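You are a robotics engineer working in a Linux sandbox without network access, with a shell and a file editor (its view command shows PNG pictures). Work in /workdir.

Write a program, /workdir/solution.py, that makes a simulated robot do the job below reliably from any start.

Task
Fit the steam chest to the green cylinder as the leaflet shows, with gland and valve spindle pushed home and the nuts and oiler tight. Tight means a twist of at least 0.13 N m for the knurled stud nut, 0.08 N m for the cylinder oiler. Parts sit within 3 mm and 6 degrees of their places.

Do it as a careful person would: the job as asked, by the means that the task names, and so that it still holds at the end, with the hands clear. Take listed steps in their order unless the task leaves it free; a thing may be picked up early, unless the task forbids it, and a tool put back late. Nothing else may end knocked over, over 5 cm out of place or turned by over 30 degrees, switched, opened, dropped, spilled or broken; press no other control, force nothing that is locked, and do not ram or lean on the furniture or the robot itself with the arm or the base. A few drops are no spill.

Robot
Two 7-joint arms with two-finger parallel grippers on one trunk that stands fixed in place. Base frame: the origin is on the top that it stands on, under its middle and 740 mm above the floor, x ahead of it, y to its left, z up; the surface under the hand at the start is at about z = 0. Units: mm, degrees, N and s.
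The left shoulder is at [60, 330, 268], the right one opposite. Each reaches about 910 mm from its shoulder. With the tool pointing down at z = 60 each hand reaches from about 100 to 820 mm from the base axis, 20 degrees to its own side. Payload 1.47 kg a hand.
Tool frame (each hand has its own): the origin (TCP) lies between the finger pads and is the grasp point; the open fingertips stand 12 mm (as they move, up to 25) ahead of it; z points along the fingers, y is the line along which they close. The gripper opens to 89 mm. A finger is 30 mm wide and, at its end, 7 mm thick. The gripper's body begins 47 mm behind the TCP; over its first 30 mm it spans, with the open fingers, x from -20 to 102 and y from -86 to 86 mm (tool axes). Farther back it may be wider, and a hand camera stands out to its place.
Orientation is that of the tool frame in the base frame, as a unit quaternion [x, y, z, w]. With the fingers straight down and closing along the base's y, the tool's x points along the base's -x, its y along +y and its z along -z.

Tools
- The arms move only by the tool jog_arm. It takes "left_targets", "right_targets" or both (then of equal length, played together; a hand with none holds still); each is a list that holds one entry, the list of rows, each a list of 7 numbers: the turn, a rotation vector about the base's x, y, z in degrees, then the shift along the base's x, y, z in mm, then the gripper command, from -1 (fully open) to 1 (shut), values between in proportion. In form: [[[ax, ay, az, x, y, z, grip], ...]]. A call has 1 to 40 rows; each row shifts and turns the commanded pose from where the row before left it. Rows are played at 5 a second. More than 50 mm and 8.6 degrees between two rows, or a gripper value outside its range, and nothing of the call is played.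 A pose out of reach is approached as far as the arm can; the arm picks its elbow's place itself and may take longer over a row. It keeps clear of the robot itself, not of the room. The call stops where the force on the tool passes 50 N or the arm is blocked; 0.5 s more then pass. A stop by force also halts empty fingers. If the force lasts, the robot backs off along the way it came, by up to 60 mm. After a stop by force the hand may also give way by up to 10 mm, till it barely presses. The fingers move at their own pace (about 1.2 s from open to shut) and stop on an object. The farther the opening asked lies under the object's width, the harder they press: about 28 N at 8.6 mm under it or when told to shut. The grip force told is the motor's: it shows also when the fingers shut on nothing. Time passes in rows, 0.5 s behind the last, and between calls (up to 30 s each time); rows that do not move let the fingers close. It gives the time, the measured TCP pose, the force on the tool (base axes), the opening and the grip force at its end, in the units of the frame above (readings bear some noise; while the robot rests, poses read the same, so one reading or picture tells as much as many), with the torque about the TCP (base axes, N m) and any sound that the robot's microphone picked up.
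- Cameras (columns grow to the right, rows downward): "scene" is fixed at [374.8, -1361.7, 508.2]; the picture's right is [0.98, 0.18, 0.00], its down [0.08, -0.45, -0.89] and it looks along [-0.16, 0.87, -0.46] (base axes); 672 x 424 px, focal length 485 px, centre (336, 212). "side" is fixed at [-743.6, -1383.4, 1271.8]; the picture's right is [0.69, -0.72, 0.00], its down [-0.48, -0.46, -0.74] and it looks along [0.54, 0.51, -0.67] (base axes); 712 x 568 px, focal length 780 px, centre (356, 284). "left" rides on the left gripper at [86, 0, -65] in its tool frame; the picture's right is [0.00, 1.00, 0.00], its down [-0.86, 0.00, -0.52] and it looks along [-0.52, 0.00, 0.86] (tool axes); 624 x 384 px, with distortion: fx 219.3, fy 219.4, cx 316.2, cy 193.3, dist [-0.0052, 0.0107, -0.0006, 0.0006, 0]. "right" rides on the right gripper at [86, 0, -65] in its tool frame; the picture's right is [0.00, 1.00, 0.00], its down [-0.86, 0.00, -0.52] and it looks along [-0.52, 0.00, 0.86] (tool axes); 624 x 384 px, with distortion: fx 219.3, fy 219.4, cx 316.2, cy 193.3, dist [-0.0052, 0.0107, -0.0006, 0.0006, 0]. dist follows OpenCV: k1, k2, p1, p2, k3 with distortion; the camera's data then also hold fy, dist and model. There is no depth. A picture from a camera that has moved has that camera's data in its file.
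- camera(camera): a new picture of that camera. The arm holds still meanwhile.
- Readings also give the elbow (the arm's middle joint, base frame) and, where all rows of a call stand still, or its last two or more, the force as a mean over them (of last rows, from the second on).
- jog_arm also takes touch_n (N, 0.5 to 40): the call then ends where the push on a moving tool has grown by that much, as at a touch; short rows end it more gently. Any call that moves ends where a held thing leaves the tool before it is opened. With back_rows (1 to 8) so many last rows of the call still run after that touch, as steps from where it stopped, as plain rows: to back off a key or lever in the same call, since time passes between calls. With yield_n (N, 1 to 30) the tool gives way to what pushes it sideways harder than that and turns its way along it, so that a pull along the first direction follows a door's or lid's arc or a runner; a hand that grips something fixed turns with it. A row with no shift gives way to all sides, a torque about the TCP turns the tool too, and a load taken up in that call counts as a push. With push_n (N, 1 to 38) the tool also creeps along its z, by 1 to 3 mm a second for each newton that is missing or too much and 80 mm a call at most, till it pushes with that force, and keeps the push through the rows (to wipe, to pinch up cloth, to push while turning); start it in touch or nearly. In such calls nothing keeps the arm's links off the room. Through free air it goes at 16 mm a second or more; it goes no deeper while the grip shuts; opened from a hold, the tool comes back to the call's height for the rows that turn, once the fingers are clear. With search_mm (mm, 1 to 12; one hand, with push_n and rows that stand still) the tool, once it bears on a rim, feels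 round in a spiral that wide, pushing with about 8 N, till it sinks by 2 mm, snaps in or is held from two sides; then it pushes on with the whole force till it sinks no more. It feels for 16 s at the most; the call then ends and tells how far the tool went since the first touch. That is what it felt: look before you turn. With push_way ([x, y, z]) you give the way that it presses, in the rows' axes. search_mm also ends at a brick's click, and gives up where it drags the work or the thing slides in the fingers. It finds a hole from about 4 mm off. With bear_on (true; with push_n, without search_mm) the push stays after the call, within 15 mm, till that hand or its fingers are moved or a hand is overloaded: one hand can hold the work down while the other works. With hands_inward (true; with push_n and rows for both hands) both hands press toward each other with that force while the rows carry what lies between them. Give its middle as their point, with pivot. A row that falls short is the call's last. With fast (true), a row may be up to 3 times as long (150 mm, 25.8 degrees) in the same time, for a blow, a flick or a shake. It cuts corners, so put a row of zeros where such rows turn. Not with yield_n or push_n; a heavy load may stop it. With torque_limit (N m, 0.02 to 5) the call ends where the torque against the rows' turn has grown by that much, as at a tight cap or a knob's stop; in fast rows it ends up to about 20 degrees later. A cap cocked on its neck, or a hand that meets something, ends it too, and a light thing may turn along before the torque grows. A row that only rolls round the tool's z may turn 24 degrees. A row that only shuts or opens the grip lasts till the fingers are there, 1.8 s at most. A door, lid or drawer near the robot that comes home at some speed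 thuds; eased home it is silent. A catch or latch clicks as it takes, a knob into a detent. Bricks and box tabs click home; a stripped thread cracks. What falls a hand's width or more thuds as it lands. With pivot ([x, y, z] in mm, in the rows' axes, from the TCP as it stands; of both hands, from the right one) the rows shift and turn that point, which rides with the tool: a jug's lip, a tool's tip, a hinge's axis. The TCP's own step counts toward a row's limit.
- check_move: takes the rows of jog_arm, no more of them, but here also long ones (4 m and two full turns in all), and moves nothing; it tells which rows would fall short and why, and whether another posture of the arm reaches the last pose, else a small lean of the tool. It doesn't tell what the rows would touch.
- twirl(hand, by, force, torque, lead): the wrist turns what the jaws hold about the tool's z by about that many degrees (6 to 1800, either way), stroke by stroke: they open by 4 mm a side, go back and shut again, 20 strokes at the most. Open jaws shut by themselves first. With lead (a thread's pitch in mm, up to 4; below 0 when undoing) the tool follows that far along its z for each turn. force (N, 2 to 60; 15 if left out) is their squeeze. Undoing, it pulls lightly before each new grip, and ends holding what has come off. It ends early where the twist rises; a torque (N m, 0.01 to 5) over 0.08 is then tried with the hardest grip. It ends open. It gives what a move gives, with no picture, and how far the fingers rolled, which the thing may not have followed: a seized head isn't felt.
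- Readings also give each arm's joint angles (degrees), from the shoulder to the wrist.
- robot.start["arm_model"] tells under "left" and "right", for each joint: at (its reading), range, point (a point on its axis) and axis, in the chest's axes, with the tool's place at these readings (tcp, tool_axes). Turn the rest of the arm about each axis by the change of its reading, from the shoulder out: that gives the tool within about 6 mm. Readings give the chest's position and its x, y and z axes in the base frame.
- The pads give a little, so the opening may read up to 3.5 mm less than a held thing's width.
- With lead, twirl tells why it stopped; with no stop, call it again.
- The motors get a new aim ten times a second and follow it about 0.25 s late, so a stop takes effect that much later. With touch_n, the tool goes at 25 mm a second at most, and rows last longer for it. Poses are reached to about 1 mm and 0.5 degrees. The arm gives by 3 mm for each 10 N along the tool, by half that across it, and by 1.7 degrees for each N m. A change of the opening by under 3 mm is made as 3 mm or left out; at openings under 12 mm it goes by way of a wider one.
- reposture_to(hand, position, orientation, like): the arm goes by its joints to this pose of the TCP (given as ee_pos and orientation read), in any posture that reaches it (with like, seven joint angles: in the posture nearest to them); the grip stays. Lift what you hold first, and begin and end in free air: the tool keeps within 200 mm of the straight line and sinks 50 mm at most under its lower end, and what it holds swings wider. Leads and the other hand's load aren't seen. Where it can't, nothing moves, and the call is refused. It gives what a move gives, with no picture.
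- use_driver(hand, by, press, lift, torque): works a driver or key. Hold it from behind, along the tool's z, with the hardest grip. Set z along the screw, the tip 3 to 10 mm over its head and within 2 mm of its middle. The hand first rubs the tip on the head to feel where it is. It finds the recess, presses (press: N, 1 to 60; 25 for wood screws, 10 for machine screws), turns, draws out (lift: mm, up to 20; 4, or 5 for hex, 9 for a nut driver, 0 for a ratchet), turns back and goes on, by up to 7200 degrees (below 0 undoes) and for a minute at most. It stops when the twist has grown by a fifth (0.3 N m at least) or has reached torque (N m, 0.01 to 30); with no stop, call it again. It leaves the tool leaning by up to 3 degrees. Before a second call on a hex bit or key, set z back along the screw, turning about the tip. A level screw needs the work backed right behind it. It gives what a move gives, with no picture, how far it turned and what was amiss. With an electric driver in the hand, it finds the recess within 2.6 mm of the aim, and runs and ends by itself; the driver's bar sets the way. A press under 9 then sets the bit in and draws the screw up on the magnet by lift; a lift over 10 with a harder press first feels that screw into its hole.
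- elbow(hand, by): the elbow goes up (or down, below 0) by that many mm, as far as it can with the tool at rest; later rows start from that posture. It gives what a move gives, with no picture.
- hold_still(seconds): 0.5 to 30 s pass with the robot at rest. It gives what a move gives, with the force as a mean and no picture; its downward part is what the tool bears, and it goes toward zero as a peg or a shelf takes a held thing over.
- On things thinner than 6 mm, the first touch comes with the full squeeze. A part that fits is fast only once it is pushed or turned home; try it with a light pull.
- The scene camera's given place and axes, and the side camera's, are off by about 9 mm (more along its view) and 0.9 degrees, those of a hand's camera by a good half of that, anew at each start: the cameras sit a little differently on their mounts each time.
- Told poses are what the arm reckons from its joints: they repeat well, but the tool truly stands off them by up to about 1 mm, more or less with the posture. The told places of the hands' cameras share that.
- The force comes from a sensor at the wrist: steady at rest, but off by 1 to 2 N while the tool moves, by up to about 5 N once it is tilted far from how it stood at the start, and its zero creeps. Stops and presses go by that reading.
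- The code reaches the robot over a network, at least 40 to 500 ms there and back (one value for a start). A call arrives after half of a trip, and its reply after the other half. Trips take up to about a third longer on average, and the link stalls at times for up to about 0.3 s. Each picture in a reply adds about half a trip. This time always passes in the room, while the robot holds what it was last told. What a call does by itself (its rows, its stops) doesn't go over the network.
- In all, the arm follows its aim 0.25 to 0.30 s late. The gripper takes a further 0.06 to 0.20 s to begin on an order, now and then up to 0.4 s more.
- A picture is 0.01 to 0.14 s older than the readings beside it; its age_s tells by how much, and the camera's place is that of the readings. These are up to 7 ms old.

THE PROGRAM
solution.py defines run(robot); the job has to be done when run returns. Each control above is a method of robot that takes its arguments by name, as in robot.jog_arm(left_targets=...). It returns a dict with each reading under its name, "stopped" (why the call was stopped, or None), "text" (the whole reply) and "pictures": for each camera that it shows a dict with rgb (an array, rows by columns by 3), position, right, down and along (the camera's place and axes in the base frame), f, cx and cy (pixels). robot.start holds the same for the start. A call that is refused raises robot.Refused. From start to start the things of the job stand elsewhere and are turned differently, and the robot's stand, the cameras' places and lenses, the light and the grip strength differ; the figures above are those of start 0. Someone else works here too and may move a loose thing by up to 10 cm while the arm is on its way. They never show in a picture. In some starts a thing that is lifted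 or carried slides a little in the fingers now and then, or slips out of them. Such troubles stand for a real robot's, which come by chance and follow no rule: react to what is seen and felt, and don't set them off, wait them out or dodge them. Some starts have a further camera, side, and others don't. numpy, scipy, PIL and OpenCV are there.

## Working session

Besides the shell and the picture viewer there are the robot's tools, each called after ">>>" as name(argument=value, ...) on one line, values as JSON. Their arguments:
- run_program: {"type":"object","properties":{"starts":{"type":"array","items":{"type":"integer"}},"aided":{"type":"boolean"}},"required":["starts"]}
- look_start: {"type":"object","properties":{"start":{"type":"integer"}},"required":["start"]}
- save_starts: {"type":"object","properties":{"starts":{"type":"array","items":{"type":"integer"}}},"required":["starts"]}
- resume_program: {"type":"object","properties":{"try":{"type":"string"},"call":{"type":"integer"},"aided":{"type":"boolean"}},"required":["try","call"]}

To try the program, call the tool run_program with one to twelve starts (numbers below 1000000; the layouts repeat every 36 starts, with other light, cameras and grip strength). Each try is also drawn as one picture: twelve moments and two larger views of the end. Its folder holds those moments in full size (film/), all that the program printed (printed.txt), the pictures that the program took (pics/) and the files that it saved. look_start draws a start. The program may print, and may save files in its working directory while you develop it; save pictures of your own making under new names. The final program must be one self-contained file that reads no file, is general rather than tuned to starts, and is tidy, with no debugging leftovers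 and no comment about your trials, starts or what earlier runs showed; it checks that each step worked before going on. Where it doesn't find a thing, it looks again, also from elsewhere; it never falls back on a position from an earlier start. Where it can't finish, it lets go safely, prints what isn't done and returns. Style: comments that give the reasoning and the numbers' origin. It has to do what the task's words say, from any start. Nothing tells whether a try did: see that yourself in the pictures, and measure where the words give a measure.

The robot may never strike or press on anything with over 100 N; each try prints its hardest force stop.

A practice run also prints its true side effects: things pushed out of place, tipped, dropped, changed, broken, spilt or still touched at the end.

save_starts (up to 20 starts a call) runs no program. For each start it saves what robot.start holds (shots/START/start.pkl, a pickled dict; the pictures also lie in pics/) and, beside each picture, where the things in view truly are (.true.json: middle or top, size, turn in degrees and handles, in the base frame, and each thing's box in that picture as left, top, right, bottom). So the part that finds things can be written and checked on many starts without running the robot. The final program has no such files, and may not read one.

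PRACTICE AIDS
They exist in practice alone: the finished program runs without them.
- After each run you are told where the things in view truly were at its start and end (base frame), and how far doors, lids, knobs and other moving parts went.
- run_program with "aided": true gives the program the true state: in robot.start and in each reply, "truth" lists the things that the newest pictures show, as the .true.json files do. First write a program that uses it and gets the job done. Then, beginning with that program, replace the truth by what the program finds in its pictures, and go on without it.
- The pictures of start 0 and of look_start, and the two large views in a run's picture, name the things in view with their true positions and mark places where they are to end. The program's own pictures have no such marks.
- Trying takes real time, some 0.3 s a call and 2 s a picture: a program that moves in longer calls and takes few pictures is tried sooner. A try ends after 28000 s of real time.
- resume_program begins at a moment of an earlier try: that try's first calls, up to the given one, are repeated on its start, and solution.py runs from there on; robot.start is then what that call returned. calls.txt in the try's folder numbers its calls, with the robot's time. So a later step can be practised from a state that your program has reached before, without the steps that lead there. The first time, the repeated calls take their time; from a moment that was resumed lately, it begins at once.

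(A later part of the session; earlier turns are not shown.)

```bash
cd /workdir; cat src/a_shapes.py
```

```text
"""Fit the steam chest to the green cylinder, as the leaflet shows.

Leaflet order: gasket, slide valve, chest (bore on the piston rod's side), gland, valve
spindle, second gasket, cover, four nuts, oiler.

Everything is found with the two hand cameras. Colour proposes where a part lies; its edges,
matched to a model of the part, give its pose. Units are mm, degrees, N and N m.
"""
import collections
import functools
import heapq
import itertools

import cv2
import numpy as np
from scipy.ndimage import map_coordinates
from scipy.spatial import ConvexHull
from scipy.spatial.transform import Rotation

# ------------------------------------------------------------------------------------------
# Poses, as 4 x 4 matrices
# ------------------------------------------------------------------------------------------
X, Y, Z = np.eye(3)
ORIGIN = np.zeros(3)
inv = np.linalg.inv
norm = np.linalg.norm


def rigid(rotation, xyz):
    m = np.eye(4)
    m[:3, :3], m[:3, 3] = rotation, xyz
    return m


def turn(degrees):
    """The rotation matrix of a rotation vector."""
    return cv2.Rodrigues(np.radians(np.asarray(degrees, float)))[0]


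def pose(xyz=(0, 0, 0), yaw=0, pitch=0, roll=0):
    return rigid(turn(yaw * Z) @ turn(pitch * Y) @ turn(roll * X), xyz)


def apply(m, points):
    return np.asarray(points, float) @ m[:3, :3].T + m[:3, 3]


def moved(m, shift=(0, 0, 0), degrees=(0, 0, 0)):
    """A pose shifted, and turned about its own origin, both in the base's axes."""
    return rigid(turn(degrees) @ m[:3, :3], m[:3, 3] + shift)


def difference(a, b):
    """The shift and the rotation vector that take pose a to pose b."""
    rotation = Rotation.from_matrix(b[:3, :3] @ a[:3, :3].T)
    return b[:3, 3] - a[:3, 3], rotation.as_rotvec(degrees=True)


def angle_between(a, b):
    return np.degrees(np.arccos(np.clip(a @ b / (norm(a) * norm(b)), -1, 1)))


def heading(vector):
    return np.degrees(np.arctan2(vector[1], vector[0]))


def wrap(degrees):
    return (degrees + 180) % 360 - 180


def unit(vectors):
    return vectors / np.maximum(norm(vectors, axis=-1, keepdims=True), 1e-9)


# ------------------------------------------------------------------------------------------
# Shapes
# ------------------------------------------------------------------------------------------
COLOURS = [None, "green", "steel", "brass", "copper", "bronze", "wood"]
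DIRECTIONS = Rotation.random(200, random_state=0).apply(Z)


class Shape:
    """A thing's geometry: convex solids (what it fills, hides and looks like, listed from
    the bottom up), sharp edges, and turned surfaces, whose outline depends on the viewer."""

    def __init__(self):
        self.solids = []                # (colour, corners, bounding planes)
        self.edges = np.zeros((0, 6))   # a point on an edge, and the edge's direction there
        self.turned = np.zeros((0, 8))  # a point on an axis, the axis, the radius, its slope
        self.underside = self.edges     # edges that only count when seen from below the top
        self.thickness = 0              # of a thin plate, whose edges have it on their left

    def solid(self, colour, corners):
        corners = np.array(corners, float)
        planes = np.unique(ConvexHull(corners).equations.round(5), axis=0)
        self.solids.append((colour, corners, planes))

    def box(self, colour, xs, ys, zs):
        self.solid(colour, list(itertools.product(xs, ys, zs)))

    def frame(self, colour, outer, inner, zs):
        """A plate with a window; outer and inner are half lengths and half widths."""
        for s in (-1, 1):
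            self.box(colour, (-outer[0], outer[0]), (s * inner[1], s * outer[1]), zs)
            self.box(colour, (s * inner[0], s * outer[0]), (-inner[1], inner[1]), zs)

    @staticmethod
    def spokes(axis, count):
        a = 2 * np.pi * np.arange(count)[:, None] / count
        return np.cos(a) * Y + np.sin(a) * np.cross(axis, Y)

    def lathe(self, colour, origin, axis, profile, sides=12, outlined=True):
        """A turned solid about x or z; the profile lists (place along the axis, radius)."""
        for (s0, r0), (s1, r1) in zip(profile, profile[1:]):
            self.solid(colour, np.vstack([origin + s * axis + r * self.spokes(axis, sides)
                                          for s, r in ((s0, r0), (s1, r1))]))
            if outlined:
                rows = [[*(origin + (s0 + (s1 - s0) * t) * axis), *axis, r0 + (r1 - r0) * t,
                         (r1 - r0) / (s1 - s0)] for t in self.stations(s1 - s0, 2.5)]
                self.turned = np.vstack([self.turned, rows])

    @staticmethod
    def stations(length, spacing):
        count = max(1, int(abs(length) / spacing))
        return (np.arange(count) + 0.5) / count

    def line(self, a, b, spacing=2.5):
        a, b = np.array(a, float), np.array(b, float)
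        rows = [[*(a + (b - a) * t), *unit(b - a)] for t in self.stations(norm(b - a), spacing)]
        self.edges = np.vstack([self.edges, rows])

    def rectangle(self, centre, a, b, corner=1.0, spacing=4, sense=1):
        """A level outline of half sizes a and b, less its rounded corners. A hole's outline
        runs the other way round."""
        for out, way, length in ((a * X, Y, b), (b * Y, -X, a), (-a * X, -Y, b), (-b * Y, X, a)):
            half = sense * (length - corner) * way
            self.line(centre + out - half, centre + out + half, spacing)

    def circle(self, centre, axis, radius, count=12):
        out = self.spokes(axis, count)
        self.edges = np.vstack([self.edges, np.c_[centre + radius * out, np.cross(axis, out)]])

    def repeat_edges_underneath(self):
        self.underside = self.edges * (1, 1, 0, 1, 1, 1)

    def corners(self):
        return np.vstack([corners for _, corners, _ in self.solids])

    def spans(self):
        """Each solid's rows in corners."""
        ends = np.cumsum([0] + [len(corners) for _, corners, _ in self.solids])
        return [slice(a, b) for a, b in zip(ends, ends[1:])]

    def middle(self):
        return (self.corners.min(0) + self.corners.max(0)) / 2

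    def radius(self):
        return norm(self.corners - self.middle, axis=1).max()

    def skin(self):
        """Points along the solids' edges and diagonals, 4 mm apart (more on long ones)."""
        points = [self.corners]
        for _, corners, _ in self.solids:
            pairs = {pair for face in ConvexHull(corners).simplices
                     for pair in itertools.combinations(sorted(face), 2)}
            for a, b in (corners[list(pair)] for pair in pairs):
                t = self.stations(norm(b - a), max(4, norm(b - a) / 12))
                points.append(a + (b - a) * t[:, None])
        return np.unique(np.vstack(points).round(1), axis=0)

    def surface(self):
        """Points scattered evenly over the outside: their places, normals and colours' numbers,
        and for each of the DIRECTIONS, which of them show from there."""
        rng = np.random.default_rng(0)
        hulls = [(COLOURS.index(colour) + 1, ConvexHull(c)) for colour, c, _ in self.solids]
        numbers, faces, normals = map(np.array, zip(*(
            (number, hull.points[face], plane[:3]) for number, hull in hulls
            for face, plane in zip(hull.simplices, hull.equations))))
        areas = norm(np.cross(faces[:, 1] - faces[:, 0], faces[:, 2] - faces[:, 0]), axis=1)
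        chosen = np.searchsorted(np.cumsum(areas), self.stations(400, 1) * areas.sum())
        points = np.einsum("nc,ncx->nx", rng.dirichlet((1, 1, 1), len(chosen)), faces[chosen])
        shown = np.array([~self.hides(self.middle + 250 * way, points + 0.3 * normals[chosen], 0)
                          for way in DIRECTIONS])
        outside = shown.any(0)
        return points[outside], normals[chosen][outside], numbers[chosen][outside], shown[:, outside]

    def outline(self, eye):
        """Points and directions of all edges, hidden or not, for a viewer at eye."""
        centre, axis = self.turned[:, :3], self.turned[:, 3:6]
        radius, slope = self.turned[:, 6:7], self.turned[:, 7:]
        along = ((eye - centre) * axis).sum(1, keepdims=True)
        across = eye - centre - along * axis
        # The line of sight grazes a cone where the cosine from the viewer's side is this.
        cosine = (radius + slope * along) / np.maximum(norm(across, axis=1, keepdims=True), 1e-6)
        grazed = np.abs(cosine[:, 0]) < 0.95
        sine = np.sqrt(np.maximum(1 - cosine ** 2, 0))
        rows = [self.edges.copy()]
        if self.thickness:
            # Where a thin wall faces the viewer, the plate ends at its lower edge.
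            facing = ((eye - self.edges[:, :3]) * np.cross(self.edges[:, 3:], Z)).sum(1) > 0
            rows[0][facing, 2] -= self.thickness
        if eye[2] < self.edges[:, 2].max():
            rows.append(self.underside)
        for s in (-1, 1):
            out = cosine * unit(across) + s * sine * np.cross(axis, unit(across))
            rows.append(np.c_[centre + radius * out, unit(axis + slope * out)][grazed])
        rows = np.vstack(rows)
        return rows[:, :3], rows[:, 3:]

    def hides(self, eye, points, grow):
        """Which points lie behind the shape, seen from eye, with the shape grown by grow."""
        hidden = np.zeros(len(points), bool)
        for _, _, planes in self.solids:
            outside = planes[:, :3] @ eye + planes[:, 3] - grow
            rate = (points - eye) @ planes[:, :3].T
            rate[np.abs(rate) < 1e-9] = 1e-9
            crossing = -outside / rate
            enters = np.where(rate < 0, crossing, 0).max(1)
            leaves = np.where(rate > 0, crossing, 1).min(1)
            hidden |= np.maximum(enters, 0) < np.minimum(leaves, 1)
        return hidden


# The sizes below were measured in close pictures of the parts (where polished round ones look
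# up to 1 mm thinner than they are). Each part's x is the way that the piston rod points once
# it is fitted, and its z is then up.
STUDS = [np.array([x, y, 0.0]) for x, y in ((40, 21.5), (-40, -21.5), (40, -21.5), (-40, 21.5))]
STUD_TOP = 130
SHOULDER = 113          # where a stud's thread ends, and a plate can hang
PLATE = (48, 29)        # half length and half width of the gaskets, the chest and the cover


def cylinder_shape():
    s = Shape()
    s.box("green", (-60, 60), (-50, 50), (0, 8))
    s.lathe("green", 45 * Z, X, [(-52, 32), (52, 32)], outlined=False)
    for end in (-1, 1):
        s.lathe(None, 45 * Z, X, [(52 * end, 30), (57 * end, 30)], outlined=False)
    s.lathe("brass", 45 * Z, X, [(57, 8), (69, 8)], outlined=False)
    s.lathe("steel", 45 * Z, X, [(69, 4), (100, 4)])
    s.box("green", (-49, 49), (-30, 30), (45, 77))
    s.box("steel", (-49, 49), (-30, 30), (77, 78))
    s.rectangle((0, 0, 78), 49, 30, corner=4)
    for x, half in ((-11, 1.55), (0, 3.2), (11, 1.55)):      # the steam ports
        s.rectangle((x, 0, 78), half, 10, spacing=3)
    for stud in STUDS:
        s.lathe(None, stud, Z, [(78, 2.45), (STUD_TOP - 2, 2.5)], sides=8)
        s.circle(stud + STUD_TOP * Z, Z, 1.5)
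    return s


def plate_edges(s, z):
    s.rectangle((0, 0, z), *PLATE, corner=5)
    for stud in STUDS:
        s.circle(stud + z * Z, -Z, 3.2, 12)


def gasket_shape():
    s = Shape()
    s.frame("copper", PLATE, (32, 15), (0, 2))
    plate_edges(s, 2)
    s.rectangle((0, 0, 2), 32.1, 15.15, sense=-1)
    s.thickness = 2
    return s


def valve_shape():
    s = Shape()
    s.box("bronze", (-15, 15), (-14, 14), (0, 11))
    for side in (-1, 1):
        s.box("bronze", (-15, 15), (4 * side, 14 * side), (11, 22))
        s.line((-13, 14 * side, 22), (13, 14 * side, 22))
        s.line((-11, 4 * side, 22), (11, 4 * side, 22))
        s.line((15 * side, -13, 0), (15 * side, 13, 0))
        s.line((-13, 14 * side, 0), (13, 14 * side, 0))
        for end in (-15, 15):
            s.line((end, 7 * side, 22), (end, 13 * side, 22), 2)
            s.line((end, 14 * side, 2), (end, 14 * side, 20), 4)
    return s


def chest_shape():
    s = Shape()
    s.frame("green", PLATE, (32, 15), (0, 25))
    s.frame("steel", PLATE, (32, 15), (25, 26))
    plate_edges(s, 26)
    s.rectangle((0, 0, 26), 32, 15)
    s.repeat_edges_underneath()
    return s


def gland_shape():
    """The origin is on the axis, at the shoulder between the spigot and the hexagon."""
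    s = Shape()
    s.lathe("brass", ORIGIN, X, [(-12, 4.6), (-10, 5.6), (0, 5.6)])
    s.lathe("brass", ORIGIN, X, [(0, 11.5), (13.4, 11.5)], sides=6, outlined=False)
    corners = 11.5 * s.spokes(X, 6)
    for a, b in zip(corners, np.roll(corners, 1, 0)):
        s.line(a + X, a + 12.4 * X)
        s.line(a, b)
        s.line(a + 13.4 * X, b + 13.4 * X)
    s.circle(-12 * X, X, 4.6)
    s.circle(13.4 * X, X, 3.3)
    return s


def spindle_shape():
    """The origin is on the axis, where the rod meets the head."""
    s = Shape()
    s.lathe("steel", ORIGIN, X, [(-103, 0.6), (-97, 2.8), (0, 2.8)], sides=8)
    head = [(0, 6.1), (1.9, 7.4), (22.6, 7.4), (24.5, 6.1)]
    s.lathe("steel", ORIGIN, X, head)
    for x, radius in head:
        s.circle(x * X, X, radius, 20)
    s.circle(-103 * X, X, 0.6, 8)
    return s


def cover_shape():
    s = Shape()
    s.box("green", (-PLATE[0], PLATE[0]), (-PLATE[1], PLATE[1]), (0, 8))
    s.lathe("green", ORIGIN, Z, [(8, 10), (16, 10)], outlined=False)
    s.lathe("brass", ORIGIN, Z, [(16, 3), (25, 3)], sides=8)
    plate_edges(s, 8)
    s.repeat_edges_underneath()
    return s


def nut_shape():
    s = Shape()
    s.lathe("brass", ORIGIN, Z, [(0, 8.8), (12, 8.8)], sides=16)
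    s.circle(12 * Z, Z, 8.8, 32)
    s.circle(12 * Z, Z, 2.4, 12)
    s.repeat_edges_underneath()
    return s


def oiler_shape():
    """The origin is at the end of the stem, which screws on to the cover's nipple."""
    s = Shape()
    s.lathe("brass", ORIGIN, Z, [(0, 6), (9.7, 6), (13.8, 11.8), (27, 11.8)])
    s.lathe("brass", ORIGIN, Z, [(27, 13), (31, 13), (34, 4)])
    s.lathe("brass", ORIGIN, Z, [(34, 2.75), (38, 2.75)], sides=8)
    for z, radius, count in ((0, 6, 16), (13.8, 11.8, 24), (31, 13, 24), (38, 2.75, 8)):
        s.circle(z * Z, Z, radius, count)
    return s


def rack_shape():
    """One gasket's half of the wooden rack, in that gasket's frame."""
    s = Shape()
    s.box("wood", (-38, 38), (-48, 48), (-20, -12))
    for side in (-1, 1):
        s.box("wood", (21 * side, 31 * side), (-48, 48), (-12, 0))
    return s


def rest_shape():
    """The wooden rest, in the frame of the spindle that lies on it."""
    s = Shape()
    s.box("wood", (-93, 7), (-17.5, 17.5), (-25, -15))
    for x in (-78.5, -7.5):
        s.box("wood", (x - 3, x + 3), (-9, 9), (-15, 2))
    return s


def column_shape():
    """An arm's column, or the pole between the two. The hands come from ahead, so the room
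    behind it is closed to them as well."""
    s = Shape()
    s.lathe(None, ORIGIN, Z, [(0, 52), (300, 52)], sides=16, outlined=False)
    s.box(None, (-250, 0), (-52, 52), (0, 300))
    return s


SHAPES = {"cylinder": cylinder_shape(), "gasket": gasket_shape(), "valve": valve_shape(),
          "chest": chest_shape(), "gland": gland_shape(), "spindle": spindle_shape(),
          "cover": cover_shape(), "nut": nut_shape(), "oiler": oiler_shape(),
          "rack": rack_shape(), "rest": rest_shape(), "column": column_shape()}

FULL_OPENING = 89


def tip_reach(opening):
    """How far the fingertips stand ahead of the TCP: they swing on 55 mm links, and are
    12 mm ahead when fully open and 25 mm at the most."""
    return np.sqrt(55 ** 2 - (opening / 2 - 9) ** 2) - 30


@functools.lru_cache(maxsize=None)
def hand_shape(opening, whole=True):
    """The hand in its tool frame; unless whole, only what its own camera can see of it."""
    s = Shape()
    half, tip = opening / 2, tip_reach(opening)
    knuckle = (half + 55 - 0.14 * opening, -35 - 0.37 * opening)
    link = [(half, tip - 42), (half + 17, tip - 42), knuckle, (50, -95), (half / 2, -50)]
    for side in (-1, 1):
        s.box(None, (-15, 15), (side * half, side * (half + 7)), (tip - 42, tip))
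        s.box(None, (-12, 12), (side * (half + 7), side * (half + 14)), (tip - 42, tip - 8))
        s.solid(None, [(x, side * y, z) for x in (-15, 15) for y, z in link])
    s.solid(None, [(side * x, y, z) for side in (-1, 1) for y in (-52, 52)
                   for x, z in ((21, -47), (30, -77), (40, -170))])
    if whole:
        s.box(None, (74, 108), (-24, 24), (-100, -60))      # the camera
        s.box(None, (-63, -35), (-20, 20), (-122, -82))     # a box opposite it
        s.lathe(None, ORIGIN, Z, [(-200, 50), (-170, 46)], sides=8, outlined=False)
        # The forearm ends 76 mm beside the tool's axis, on a side that the robot chooses.
        s.lathe(None, ORIGIN, Z, [(-295, 100), (-247, 125), (-200, 100)], outlined=False)
    return s


class Thing:
    def __init__(self, kind, at, shape=None):
        self.kind, self.pose = kind, at
        self.shape = shape or SHAPES[kind]
        self.score = 0.0        # how well it matched the pictures in which it was found
        self.lost = False       # then the pose only tells where it was last known to be
        self.stand = None       # the wood on which it was laid out, until it is taken off
        self.failed_grips = []  # an arm and a tool pose each
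        self.miss = ORIGIN      # by how much it missed its seat before
        self.step = None        # once it is fitted: the step of the leaflet

    @property
    def centre(self):
        return apply(self.pose, self.shape.middle)

    def at(self, other_pose):
        return Thing(self.kind, other_pose, self.shape)
```

```bash
cd /workdir; cat src/b_edges.py; cat dev/b.sh dev/shim.py dev/run.py dev/lib.py dev/L
```

```text
# ------------------------------------------------------------------------------------------
# Pictures, and poses from their edges
# ------------------------------------------------------------------------------------------
def camera_pose(picture):
    axes = np.array([picture["right"], picture["down"], picture["along"]], float).T
    return rigid(Rotation.from_matrix(axes).as_matrix(), picture["position"])


def ramp(values, zero, one):
    return np.clip((values - zero) / (one - zero), 0, 1)


class View:
    """A picture from a hand's camera. The arm's current correction of the camera's mount is
    applied whenever the view is used, so earlier views gain from a later calibration."""

    def __init__(self, picture, arm):
        self.arm, self.rgb = arm, picture["rgb"]
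        self.told = camera_pose(picture)
        self.tool = self.told @ inv(arm.told_mount)
        self.hand = Thing("hand", self.tool, hand_shape(round(arm.width), False))
        self.focal = np.array([picture["f"], picture.get("fy", picture["f"])], float)
        self.middle = np.array([picture["cx"], picture["cy"]], float)
        self.distortion = np.array(picture.get("dist", np.zeros(5)), float)
        self.size = np.array(self.rgb.shape[1::-1])

    @property
    def camera(self):
        return self.told @ self.arm.mount_error

    def project(self, points):
        """Pixels of points that are given in the camera's frame."""
        depth = np.maximum(points[..., 2], 1.0)
        x, y = np.clip(points[..., 0] / depth, -3, 3), np.clip(points[..., 1] / depth, -3, 3)
        k1, k2, p1, p2, k3 = self.distortion[:5]
        r = np.minimum(x * x + y * y, 3.5)      # the lens model holds to the picture's corner
        radial = 1 + r * (k1 + r * (k2 + r * k3))
        return np.stack([x * radial + 2 * p1 * x * y + p2 * (r + 2 * x * x),
                         y * radial + 2 * p2 * x * y + p1 * (r + 2 * y * y)],
                        -1) * self.focal + self.middle

    def pixels(self, points):
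        return self.project(apply(inv(self.camera), points))

    def inside(self, pixels, border=3):
        return ((pixels >= border) & (pixels < self.size - 1 - border)).all(-1)

    def rays(self, pixels):
        (fx, fy), (cx, cy) = self.focal, self.middle
        flat = cv2.undistortPoints(np.array(pixels, float).reshape(-1, 1, 2), np.array(
            [[fx, 0, cx], [0, fy, cy], [0, 0, 1]]), self.distortion)[:, 0]
        return np.c_[flat, np.ones(len(flat))] @ self.camera[:3, :3].T

    def on_level(self, pixel, z):
        ray, eye = self.rays(pixel)[0], self.camera[:3, 3]
        return eye + ray * (z - eye[2]) / min(ray[2], -1e-3)

    def channels(self):
        """Brightness and two colour differences. Colour counts more, since shadows and
        highlights make edges in brightness that are no edges of a part."""
        r, g, b = cv2.split(cv2.GaussianBlur(self.rgb.astype(np.float32), (0, 0), 0.6))
        return [(r + g + b) / 3, 1.2 * (r - b), 2 * g - r - b]

    def grain(self):
        """Each pixel's edge as a complex number: twice the angle of its normal, and a size
        that levels off at 1 for a clear edge."""
        smooth = [cv2.GaussianBlur(c, (0, 0), 0.8) for c in self.channels]
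        slopes = [cv2.Sobel(c, -1, 1, 0) / 8 + 1j * cv2.Sobel(c, -1, 0, 1) / 8 for c in smooth]
        energy = sum(np.abs(s) ** 2 for s in slopes)
        return sum(s * s for s in slopes) / (energy + 4 * np.sqrt(energy) + 4)

    def colours(self):
        """How much each pixel looks like each material, from 0 to 1. Colours are taken as
        ratios, and against the blue mat's, which cancels the light and the camera's cast."""
        r, g, b = cv2.split(np.log(cv2.GaussianBlur(self.rgb.astype(np.float32), (0, 0), 0.7) + 4))
        features = np.dstack([r - b, 2 * g - r - b, (r + g + b) / 3])
        samples = features[::3, ::3].reshape(-1, 3)
        blue = samples[(samples[:, 0] < -0.12) & (samples[:, 1] < 0.2)]
        if len(blue) > 0.05 * len(samples):
            mat = np.median(blue, 0)
            for _ in range(3):
                mat = np.median(samples[norm((samples - mat) * (1, 1, 0.2), axis=1) < 0.15], 0)
            self.arm.mat_colour = mat
        warmth, greenness, light = np.moveaxis(features - self.arm.mat_colour, -1, 0)
        hue = greenness / np.maximum(warmth, 0.2)
        green = ramp(greenness - 0.6 * warmth, 0.06, 0.18)
        warm = ramp(warmth, 0.3, 0.5) * (1 - green)
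        brown = warm * ramp(hue, 0.32, 0.2) * ramp(hue, -0.16, -0.06)
        return {"mat": ramp(np.hypot(warmth, 1.5 * greenness), 0.2, 0.1),
                "green": green,
                "steel": ramp(warmth, 0.08, 0.17) * ramp(light, -0.25, 0.1) * (1 - warm - green),
                "brass": np.maximum(warm * ramp(hue, 0.14, 0.26),
                                    ramp(light, 0.6, 0.9) * ramp(warmth, 0.35, 0.55)),
                "copper": warm * ramp(hue, -0.02, -0.1),
                "bronze": brown * ramp(warmth, 0.5, 0.8),
                "wood": brown}

    def paint(self, thing, canvas, corner=(0, 0), ink=None):
        """Draw a thing on a canvas whose first pixel is the picture's pixel at corner: in the
        given ink, or else each solid in the number of its colour."""
        world = apply(thing.pose, thing.shape.corners)
        pixels = (16 * (self.pixels(world) - corner)).astype(np.int32)
        parts = [(world[rows, 2].max().round(), i) for i, rows in enumerate(thing.shape.spans)]
        for _, i in sorted(parts):
            number = COLOURS.index(thing.shape.solids[i][0]) + 1 if ink is None else ink
            cv2.fillConvexPoly(canvas, cv2.convexHull(pixels[thing.shape.spans[i]]), number,
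                               shift=4)

    def unhidden(self, others=()):
        """The pixels that neither the hand nor one of the other things covers."""
        canvas = np.zeros(self.rgb.shape[:2], np.uint8)
        self.paint(self.hand, canvas, ink=1)
        canvas = cv2.dilate(canvas, np.ones((13, 9)))   # so near, 1 mm of error is 4 pixels
        for thing in others:
            if apply(inv(self.camera), thing.centre)[2] > 0:
                self.paint(thing, canvas, ink=1)
        return canvas == 0

    def shows(self, points, others=()):
        """Which points are in the picture, and behind neither the hand nor another thing."""
        shows = self.inside(self.pixels(points))
        for other, grow in [(self.hand, 1.0)] + [(other, 0.3) for other in others]:
            back = inv(other.pose)
            shows &= ~other.shape.hides(apply(back, self.camera[:3, 3]), apply(back, points), grow)
        return shows

    def visible_edges(self, thing, others=(), riders=()):
        """Points and directions, in the thing's frame, of those of its edges that show, and
        of those of any things that ride on it."""
        eye = apply(inv(thing.pose), self.camera[:3, 3])
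        points, ways = thing.shape.outline(eye)
        shows = ~thing.shape.hides(eye, points, -0.3) & self.shows(
            apply(thing.pose, points), [other for other in others if other is not thing])
        points, ways = points[shows], ways[shows]
        for rider in riders:
            relative, more = inv(thing.pose) @ rider.pose, self.visible_edges(rider, others)
            points = np.vstack([points, apply(relative, more[0])])
            ways = np.vstack([ways, more[1] @ relative[:3, :3].T])
        return points, ways

    def sample(self, colour, points):
        """How much the picture looks like a colour at those of the points that lie in it."""
        pixels = self.pixels(points)
        column, row = pixels[self.inside(pixels)].round().astype(int).T
        return self.colours[colour][row, column]

    def pixels_and_normals(self, at, points, ways):
        pixels = self.pixels(apply(at, points))
        along = unit(self.pixels(apply(at, points + 0.1 * ways)) - pixels)
        return pixels, along[:, ::-1] * (1, -1)

    def edges_near(self, pixels, normals, reach):
        """The offset of the clearest edge within reach along each normal, or NaN."""
        step = 0.25
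        offsets = np.arange(-reach - 0.5, reach + 0.6, step)
        probe = pixels[:, None] + offsets[:, None] * normals[:, None]
        values = np.stack([map_coordinates(c, (probe[..., 1], probe[..., 0]), order=3,
                                           mode="nearest", prefilter=False)
                           for c in self.channels], -1)
        slope, offsets = norm(values[:, 4:] - values[:, :-4], axis=2), offsets[2:-2]
        before, here, after = slope[:, :-2], slope[:, 1:-1], slope[:, 2:]
        peaks = (here >= before) & (here > after) & (here > 4)
        best = (peaks * here * np.exp(-(offsets[1:-1] / reach) ** 2)).argmax(1)
        i = np.arange(len(pixels))
        a, b, c = before[i, best], here[i, best], after[i, best]
        summit = offsets[best + 1] + step * 0.5 * (a - c) / np.minimum(a - 2 * b + c, -1e-6)
        return np.where(peaks[i, best], summit, np.nan)

    def support(self, thing, others=(), riders=()):
        """The share of a thing's visible edges that the picture bears out within a pixel."""
        points, ways = self.visible_edges(thing, others, riders)
        if len(points) < 8:
            return 0.0
        pixels, normals = self.pixels_and_normals(thing.pose, points, ways)
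        column, row = pixels.round().astype(int).T
        aligned = (self.grain[row, column] * (normals @ (1, -1j)) ** 2).real > 0.15
        return float(np.mean(aligned & (np.abs(self.edges_near(pixels, normals, 2)) < 1)))

    def scan(self, thing, shifts, turns, others=(), riders=()):
        """Try every shift with every turn (about the thing's middle, in the base's axes) and
        move the thing, with its riders, to where their edges lie best on the picture's."""
        points, ways = self.visible_edges(thing, others, riders)
        if len(points) < 8:
            return
        keep = np.linspace(0, len(points) - 1, min(len(points), 160)).astype(int)
        points, ways, shifts = points[keep], ways[keep], np.array(shifts, float)
        to_camera, centre, best = inv(self.camera), thing.centre, (-np.inf, None)
        for degrees in turns:
            at = rigid(turn(degrees), centre) @ pose(-centre) @ thing.pose
            normals = self.pixels_and_normals(at, points, ways)[1]
            pixels = self.project(apply(to_camera @ at, points)
                                  + (shifts @ to_camera[:3, :3].T)[:, None])
            column, row = np.moveaxis(np.clip(pixels + 0.5, 0, self.size - 1).astype(int), -1, 0)
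            scores = (self.grain[row, column] * (normals @ (1, -1j)) ** 2).real.mean(1)
            if scores.max() > best[0]:
                best = scores.max(), moved(at, shifts[scores.argmax()])
        carry(thing, riders, best[1])


def carry(thing, riders, to):
    motion = to @ inv(thing.pose)
    for one in (thing, *riders):
        one.pose = motion @ one.pose


def lattice(*axes):
    """All sums of multiples of some directions; each is given as (direction, range, step)."""
    lines = [np.arange(-reach, reach + step / 2, step)[:, None] * way for way, reach, step in axes]
    return np.array([sum(parts) for parts in itertools.product(*lines)])


def fit_edges(views, spreads, others=(), reaches=(3, 2, 1.5), mount_spread=None):
    """Move things until their edges lie on the pictures' edges.

    spreads gives for each thing how far it is expected to be off: three shifts and three
    turns in its own axes, or a matrix whose columns are such motions. A fitted part moves
    with the cylinder as well. With mount_spread the camera's mount is corrected too."""
    things = list(spreads)
    starts = [thing.pose for thing in things]
    motions = [np.diag(s) if np.ndim(s) == 1 else np.array(s) for s in spreads.values()]
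    arm = views[0].arm
    if mount_spread is not None:
        starts.append(arm.mount_error)
        motions.append(np.diag(mount_spread))
    ends = np.cumsum([m.shape[1] for m in motions])
    everything = things + [o for o in others if o not in spreads]

    def place(x):
        steps = [motion @ part for motion, part in zip(motions, np.split(x, ends[:-1]))]
        poses = [start @ rigid(turn(step[3:]), step[:3]) for start, step in zip(starts, steps)]
        carried = np.eye(4)
        for thing, start, at in zip(things, starts, poses):
            if thing.kind == "cylinder":
                carried = at @ inv(start)
            thing.pose = at if thing.step is None else carried @ at
        if mount_spread is not None:
            arm.mount_error = poses[-1]

    def misses(x, matches):
        place(x)
        return np.concatenate([((view.pixels(apply(thing.pose, points)) - found) * normals).sum(1)
                               for view, thing, points, found, normals in matches])

    x = np.zeros(ends[-1])
    for reach in reaches:
        matches = []
        for view, thing in itertools.product(views, things):
            points, ways = view.visible_edges(thing, everything)
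            pixels, normals = view.pixels_and_normals(thing.pose, points, ways)
            offsets = view.edges_near(pixels, normals, reach)
            ok = np.isfinite(offsets)
            matches.append((view, thing, points[ok],
                            pixels[ok] + offsets[ok, None] * normals[ok], normals[ok]))
        miss = misses(x, matches)
        slopes = np.array([(misses(x + 0.01 * e, matches) - miss) / 0.01
                           for e in np.eye(len(x))]).T
        step = np.zeros(len(x))
        for scale in reach * np.array([0.6, 0.4, 0.3, 0.25, 0.25, 0.25]):
            # Neighbouring points share their errors, so each counts as if good to 0.7 pixels.
            weights = 1 / (1 + ((miss + slopes @ step) / scale) ** 2) / 0.7 ** 2
            step = -np.linalg.solve(slopes.T * weights @ slopes + np.eye(len(x)),
                                    slopes.T @ (weights * miss) + x)
        x += step
        place(x)


def calibrate(views, anchor):
    """Correct the camera's mount from views of one thing that lies level on the bench, taken
    with the wrist turned different ways. Returns how well the views then agree with it."""
    arm, rows, seen = views[0].arm, [], []
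    guess = anchor.pose
    for view in views:
        copy = anchor.at(guess)
        # The mount is off by up to 15 mm, and so was the camera that found the thing.
        view.scan(copy, lattice((X, 28, 2), (Y, 28, 2), (Z, 16, 4)), lattice((Z, 4, 4)))
        fit_edges([view], {copy: [3, 3, 3, 1, 1, 3]}, reaches=(4, 3, 2, 1.5))
        if view.support(copy) > 0.5:
            # It seems to lie off its true place by the mount's shift, turned with the camera.
            rows.append(np.c_[np.eye(3)[:, :2], -view.camera[:3, :3]])
            seen.append((view, copy))
    if len(seen) < 3:
        return 0.0
    seeming = np.concatenate([copy.centre - anchor.centre * Z for _, copy in seen])
    x = np.linalg.lstsq(np.vstack(rows), seeming, rcond=0.02)[0]
    arm.mount_error = arm.mount_error @ pose(x[2:])
    anchor.pose = moved(anchor.pose, (*(x[:2] - anchor.centre[:2]), 0),
                        difference(anchor.pose, seen[0][1].pose)[1] * Z)
    views = [view for view, _ in seen]
    fit_edges(views, {anchor: [3, 3, 0, 0, 0, 2]}, reaches=(5, 4, 3, 2, 1.5, 1.5),
              mount_spread=[5, 5, 5, 1, 1, 1])
    return min(view.support(anchor) for view in views)
#!/bin/bash
# b.sh [last step] [state file]
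cd /workdir
{ cat src/*.py dev/shim.py $X; echo "LAST=${1:-99}"; if [ -n "$2" ]; then python -c "
import zlib,base64,sys; print('STATE=',base64.b64encode(zlib.compress(open('$2','rb').read())))"; else echo "STATE=None"; fi; cat dev/run.py; } > solution.py
python -c "import ast;ast.parse(open('solution.py').read())" && wc -l solution.py


# ---- dev shim ----
import pickle, time as _time, os as _os
np.set_printoptions(precision=2, suppress=True, linewidth=170)
def ps(m): return np.r_[m[:3,3],Rotation.from_matrix(m[:3,:3]).as_euler('ZYX',degrees=True)]
def tp(m): return np.r_[m[:3,3],attitude(m)]
KIND={'green cylinder':'cylinder','copper gasket':'gasket','slide valve':'valve','steam chest':'chest','brass gland':'gland','valve spindle':'spindle','chest cover':'cover','knurled stud nut':'nut','cylinder oiler':'oiler'}
def from_truth(t):
    k=KIND.get(t['name'])
    if not k: return None
    R=pose(yaw=t['yaw'])
    if k=='oiler' and t['tilt']>45: R=pose(yaw=t['yaw']+180,pitch=86)
    mid=SHAPES[k].middle if k!='cylinder' else np.array([19,0,65])
    R[:3,3]=np.array(t['centre'])-R[:3,:3]@mid
    return Thing(k,R)
class Spy:
    def __init__(s,r):
        s.r=r; s.start=r.start; s.Refused=r.Refused; s.n=0; s.log=open('log.txt','w'); s.truth=r.start.get('truth',[]); s.clock=0; s.t0=_time.time(); s.arms={}; s.npic=0; s.job=None
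    def note(s,*a): print(*a,file=s.log,flush=True)
    def __getattr__(s,name):
        f=getattr(s.r,name)
        def call(**k):
            s.n+=1
            try: r=f(**k)
            except s.Refused as e:
                s.note(s.n,name,'REFUSED',e); raise
            s.clock=r.get('clock',s.clock)
            if r.get('truth'): s.truth=r['truth']
            h=k.get('hand') or k.get('camera') or ('left' if 'left_targets' in k else 'right')
            o={a:(np.round(b,2).tolist() if not isinstance(b,(str,bool)) else b) for a,b in k.items() if 'targets' not in a and a not in('hand','camera')}
            if name=='camera':
                a=s.arms.get(h); s.npic+=1
                d={'picture':r['pictures'][h],'truth':r.get('truth'),'side':h}
                if a: d.update(width=a.width,told_mount=a.told_mount,mount_error=a.mount_error,holding=a.holding and a.holding.kind,in_hand=a.in_hand)
                j=getattr(s,'job',None)
                if j and j.cylinder: d['things']=[(t.kind,t.pose,[x.name for x in STEPS].index(t.step.name) if t.step else 'lost' if t.lost else None) for t in [j.cylinder]+j.fitted+j.parts+j.stands]
                ok,png=cv2.imencode('.png',d['picture']['rgb']); d['picture']=dict(d['picture'],rgb=png)
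                pickle.dump(d,open('v%04d.pkl'%s.n,'wb')); s.note(s.n,'camera',h)
            elif name=='check_move': s.note(s.n,'check',h,len(k[h+'_targets'][0]),r['text'][:170].replace('\n',' '))
            elif h+'_ee_pos' in r:
                m=rigid(Rotation.from_quat(r[h+'_orientation']).as_matrix(),r[h+'_ee_pos']); a=s.arms.get(h)
                ex=[l for l in r['text'].split('\n') if not l.startswith(('left','right','chest','clock','stopped','stops so','joints allow'))]
                s.note(s.n,'%.0fs'%s.clock,name[:5],h[0],len(k[h+'_targets'][0]) if h+'_targets' in k else '',o or '',tp(m).round(1),'e',(m[:3,3]-a.aim[:3,3]).round(1) if a else '','F',r[h+'_force'],'T',r[h+'_wrist_torque'],'w',r[h+'_width'],'J7',r[h+'_joint angles'][6],'el',round(r[h+'_elbow'][2]),(r['stopped'] or '')[:100],ex or '')
            return r
        return call
import traceback, base64
SPY=None
def note(*a):
    if a[0]=='=====':
        SPY.note(*a,'cpu %.0f real %.0f'%(_time.process_time(),_time.time()-SPY.t0))
        if a[1]>=LAST: raise Enough()
        if SPY.job.ready and not any(x.holding for x in SPY.job.arms): dump(SPY.job,a[1],SPY)
    else: SPY.note('   #',*a)
    if a[0]=='SETBACK' and not isinstance(a[1],Setback): SPY.note(traceback.format_exc())
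class Enough(BaseException): pass
def dump(job,k,spy):
    def th(t): return (t.kind,t.pose,t.lost,t.step and [s.name for s in STEPS].index(t.step.name),t.stand and job.stands.index(t.stand))
    st=dict(cyl=job.cylinder.pose,parts=[th(t) for t in job.fitted+job.parts],stands=[(s.kind,s.pose) for s in job.stands],heights=job.heights[::5,::5].astype(np.uint8),bore=job.bore_known,
      arms=[{n:getattr(a,n) for n in ('mount_error','mat_colour','aim','landings','opening','parked','told_mount','shoulder','roll_sign')} for a in job.arms])
    pickle.dump(st,open('s%02d_%d.pkl'%(k,spy.n),'wb'))
def restore(job,robot,st):
    job.arms=[]
    for side,d in zip(('left','right'),st['arms']):
        a=Arm.__new__(Arm); a.__dict__.update(d); a.robot=robot; a.side=side; a.holding=a.in_hand=a.way_out=a.taken_from=None; a.calibrated=True; job.arms.append(a)
    r=robot.hold_still(seconds=.5)
    for a in job.arms: a.reply=r
    job.left,job.right=job.arms; job.columns=[Thing("column", pose(foot * (1, 1, 0))) for foot in (job.left.shoulder, job.right.shoulder, ORIGIN)]
    job.cylinder=Thing('cylinder',st['cyl']); job.parts=[]; job.fitted=[]; job.stands=[Thing(k,p) for k,p in st['stands']]; job.searches=0; job.ready=True
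    for k,p,lost,s,sd in st['parts']:
        t=Thing(k,p); t.lost=lost; t.step=None if s is None else STEPS[s]; t.stand=None if sd is None else job.stands[sd]; (job.parts if s is None else job.fitted).append(t)
    job.heights=np.kron(st['heights'],np.ones((5,5))).astype(np.float32); job.bore_known=st['bore']
_init=Job.__init__
def __init(job,robot):
    if STATE:
        import zlib; restore(job,robot,pickle.loads(zlib.decompress(base64.b64decode(STATE))))
    else: _init(job,robot)
    SPY.arms={a.side:a for a in job.arms}; SPY.job=job
Job.__init__=__init
_run=run
def run(robot):
    global SPY
    SPY=spy=Spy(robot)
    try: _run(spy)
    except Enough: pass
    except Exception as e:
        spy.note(traceback.format_exc()); print('CRASH',repr(e))
    print(round(spy.clock),'s; real',round(_time.time()-spy.t0),'cpu',round(_time.process_time()))
import glob,pickle,sys,os,json,time
src=''.join(open(f).read() for f in sorted(glob.glob('/workdir/src/*.py')))
open('/tmp/prog.py','w').write(src)
exec(compile(src,'/tmp/prog.py','exec'))
np.set_printoptions(precision=2,suppress=True,linewidth=170)
MOUNT=rigid(Rotation.from_matrix(np.array([[0,1,0],[-.857,0,-.515],[-.515,0,.857]]).T).as_matrix(),[86,0,-65])
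class FakeArm:
    def __init__(s,side='right',width=89): s.side=side; s.width=width; s.told_mount=MOUNT; s.mount_error=np.eye(4); s.mat_colour=np.array([-0.25,0,4.4])
def ypr(m):
    return Rotation.from_matrix(m[:3,:3]).as_euler('ZYX',degrees=True)
def ps(m): return np.r_[m[:3,3],ypr(m)]
def overlay(v,things,k=4,pad=10,others=(),wire=False,box=None,txt=None):
    U=[];W=[]
    for t in things:
        P,T=v.visible_edges(t,list(things)+list(others)); U.append(v.pixels(apply(t.pose,P))); W.append(v.pixels(apply(t.pose,t.shape.corners)))
    u=np.vstack(U); w=np.vstack(W)
    a=np.clip(w.min(0).astype(int)-pad,0,v.size-8); b=np.clip(w.max(0).astype(int)+pad,a+8,v.size)
    if box is not None: a=np.array(box[:2]); b=np.array(box[2:])
    if k is None: k=max(1,min(8,int(min(470/(b-a)[0],470/(b-a)[1])*4)/4))
    im=cv2.resize(v.rgb[a[1]:b[1],a[0]:b[0],::-1],None,fx=k,fy=k,interpolation=cv2.INTER_CUBIC)
    if wire:
        for t in things:
            for c,C,_ in t.shape.solids:
                h=cv2.convexHull((((v.pixels(apply(t.pose,C))-a+.5)*k-.5)*16).astype(np.int32)); cv2.polylines(im,[h],True,(0,255,255),1,16,4)
    for p in (u-a+.5)*k-.5: cv2.circle(im,(int(p[0]*16),int(p[1]*16)),20,(0,0,255),-1,16,4)
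    if txt: cv2.putText(im,txt,(3,14),0,.45,(255,255,255),1,16)
    return im
def grid(ims,nc,fn='/workdir/dev/m.png'):
    h=max(i.shape[0] for i in ims); w=max(i.shape[1] for i in ims)
    nr=-(-len(ims)//nc); M=np.zeros((nr*h,nc*w,3),np.uint8)
    for k,i in enumerate(ims): M[k//nc*h:k//nc*h+i.shape[0],k%nc*w:k%nc*w+i.shape[1]]=i
    cv2.imwrite(fn,M)
KIND={'green cylinder':'cylinder','copper gasket':'gasket','slide valve':'valve','steam chest':'chest','brass gland':'gland','valve spindle':'spindle','chest cover':'cover','knurled stud nut':'nut','cylinder oiler':'oiler'}
def from_truth(t):
    k=KIND.get(t['name'])
    if not k: return None
    R=pose(yaw=t['yaw'])
    if k=='oiler' and t['tilt']>45: R=pose(yaw=t['yaw']+180,pitch=86)
    mid=SHAPES[k].middle if k!='cylinder' else np.array([19,0,65])
    R[:3,3]=np.array(t['centre'])-R[:3,:3]@mid
    return Thing(k,R)
def load(run,cal=True):
    A={'left':FakeArm('left'),'right':FakeArm('right')}; V=[]
    for f in sorted(glob.glob(f'/workdir/runs/{run}/v*.pkl')):
        d=pickle.load(open(f,'rb')); a=A[d['side']]; a.width=d.get('width',89); a.told_mount=d.get('told_mount',MOUNT)
        if 'mount_error' in d: a.mount_error=d['mount_error']
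        p=dict(d['picture']); p['rgb']=cv2.imdecode(p['rgb'],1); v=View(p,a); v.d=d; v.n=int(f[-8:-4]); v.truth=[x for x in map(from_truth,d['truth'] or []) if x]; v.run=run; V.append(v)
    f=f'/workdir/runs/{run}/cal.pkl'
    if cal and os.path.exists(f):
        for h,m in pickle.load(open(f,'rb')).items(): A[h].mount_error=m
    return V,A
def world(V):
    o={}
    for v in V:
        for t in v.truth: o[(t.kind,tuple(t.centre.round()))]=t
    return list(o.values())
def note(*a): print('  #',*a)
def jobat(v):
    """a Job as it was when the picture was taken"""
    d=v.d; j=Job.__new__(Job); a=v.arm; a.mount_error=d['mount_error']; a.width=d['width']; a.in_hand=d['in_hand']; a.holding=None
    j.arms=[a]; j.parts=[]; j.fitted=[]; j.stands=[]; j.heights=None; j.columns=[]; j.bore_known=False
    for k,p,s in d['things']:
        t=Thing(k,p)
        if k=='cylinder': j.cylinder=t
        elif k in('rack','rest'): j.stands.append(t)
        elif s is None or isinstance(s,str): j.parts.append(t); t.lost=s=='lost'
        else:
            t.step=STEPS[s] if np.ndim(s)==0 else min([x for x in STEPS if x.kind==k],key=lambda x:norm(x.seats[0][:3,3]-s[:3,3])); j.fitted.append(t)
    j.fitted.sort(key=lambda t:[x.name for x in STEPS].index(t.step.name))
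    if d['holding']: a.holding=min([t for t in j.parts if t.kind==d['holding']],key=lambda t:norm(t.centre-v.tool[:3,3]))
    return j
def getv(run,n):
    return [v for v in load(run)[0] if v.n==n][0]
#!/bin/bash
# L run from-pattern [width] : log from a step on, without checks
awk -v p="===== $2 " 'index($0,p)==1{f=1} f' /workdir/runs/$1/log.txt | grep -v "every row is in reach" | sed 's/the force on the tool changed by as much as was asked.*/TOUCH/; s/ (\(left\|right\) hand)//; s/jog_a //; s/, /,/g; s/  */ /g' | cut -c1-${3:-200}
```

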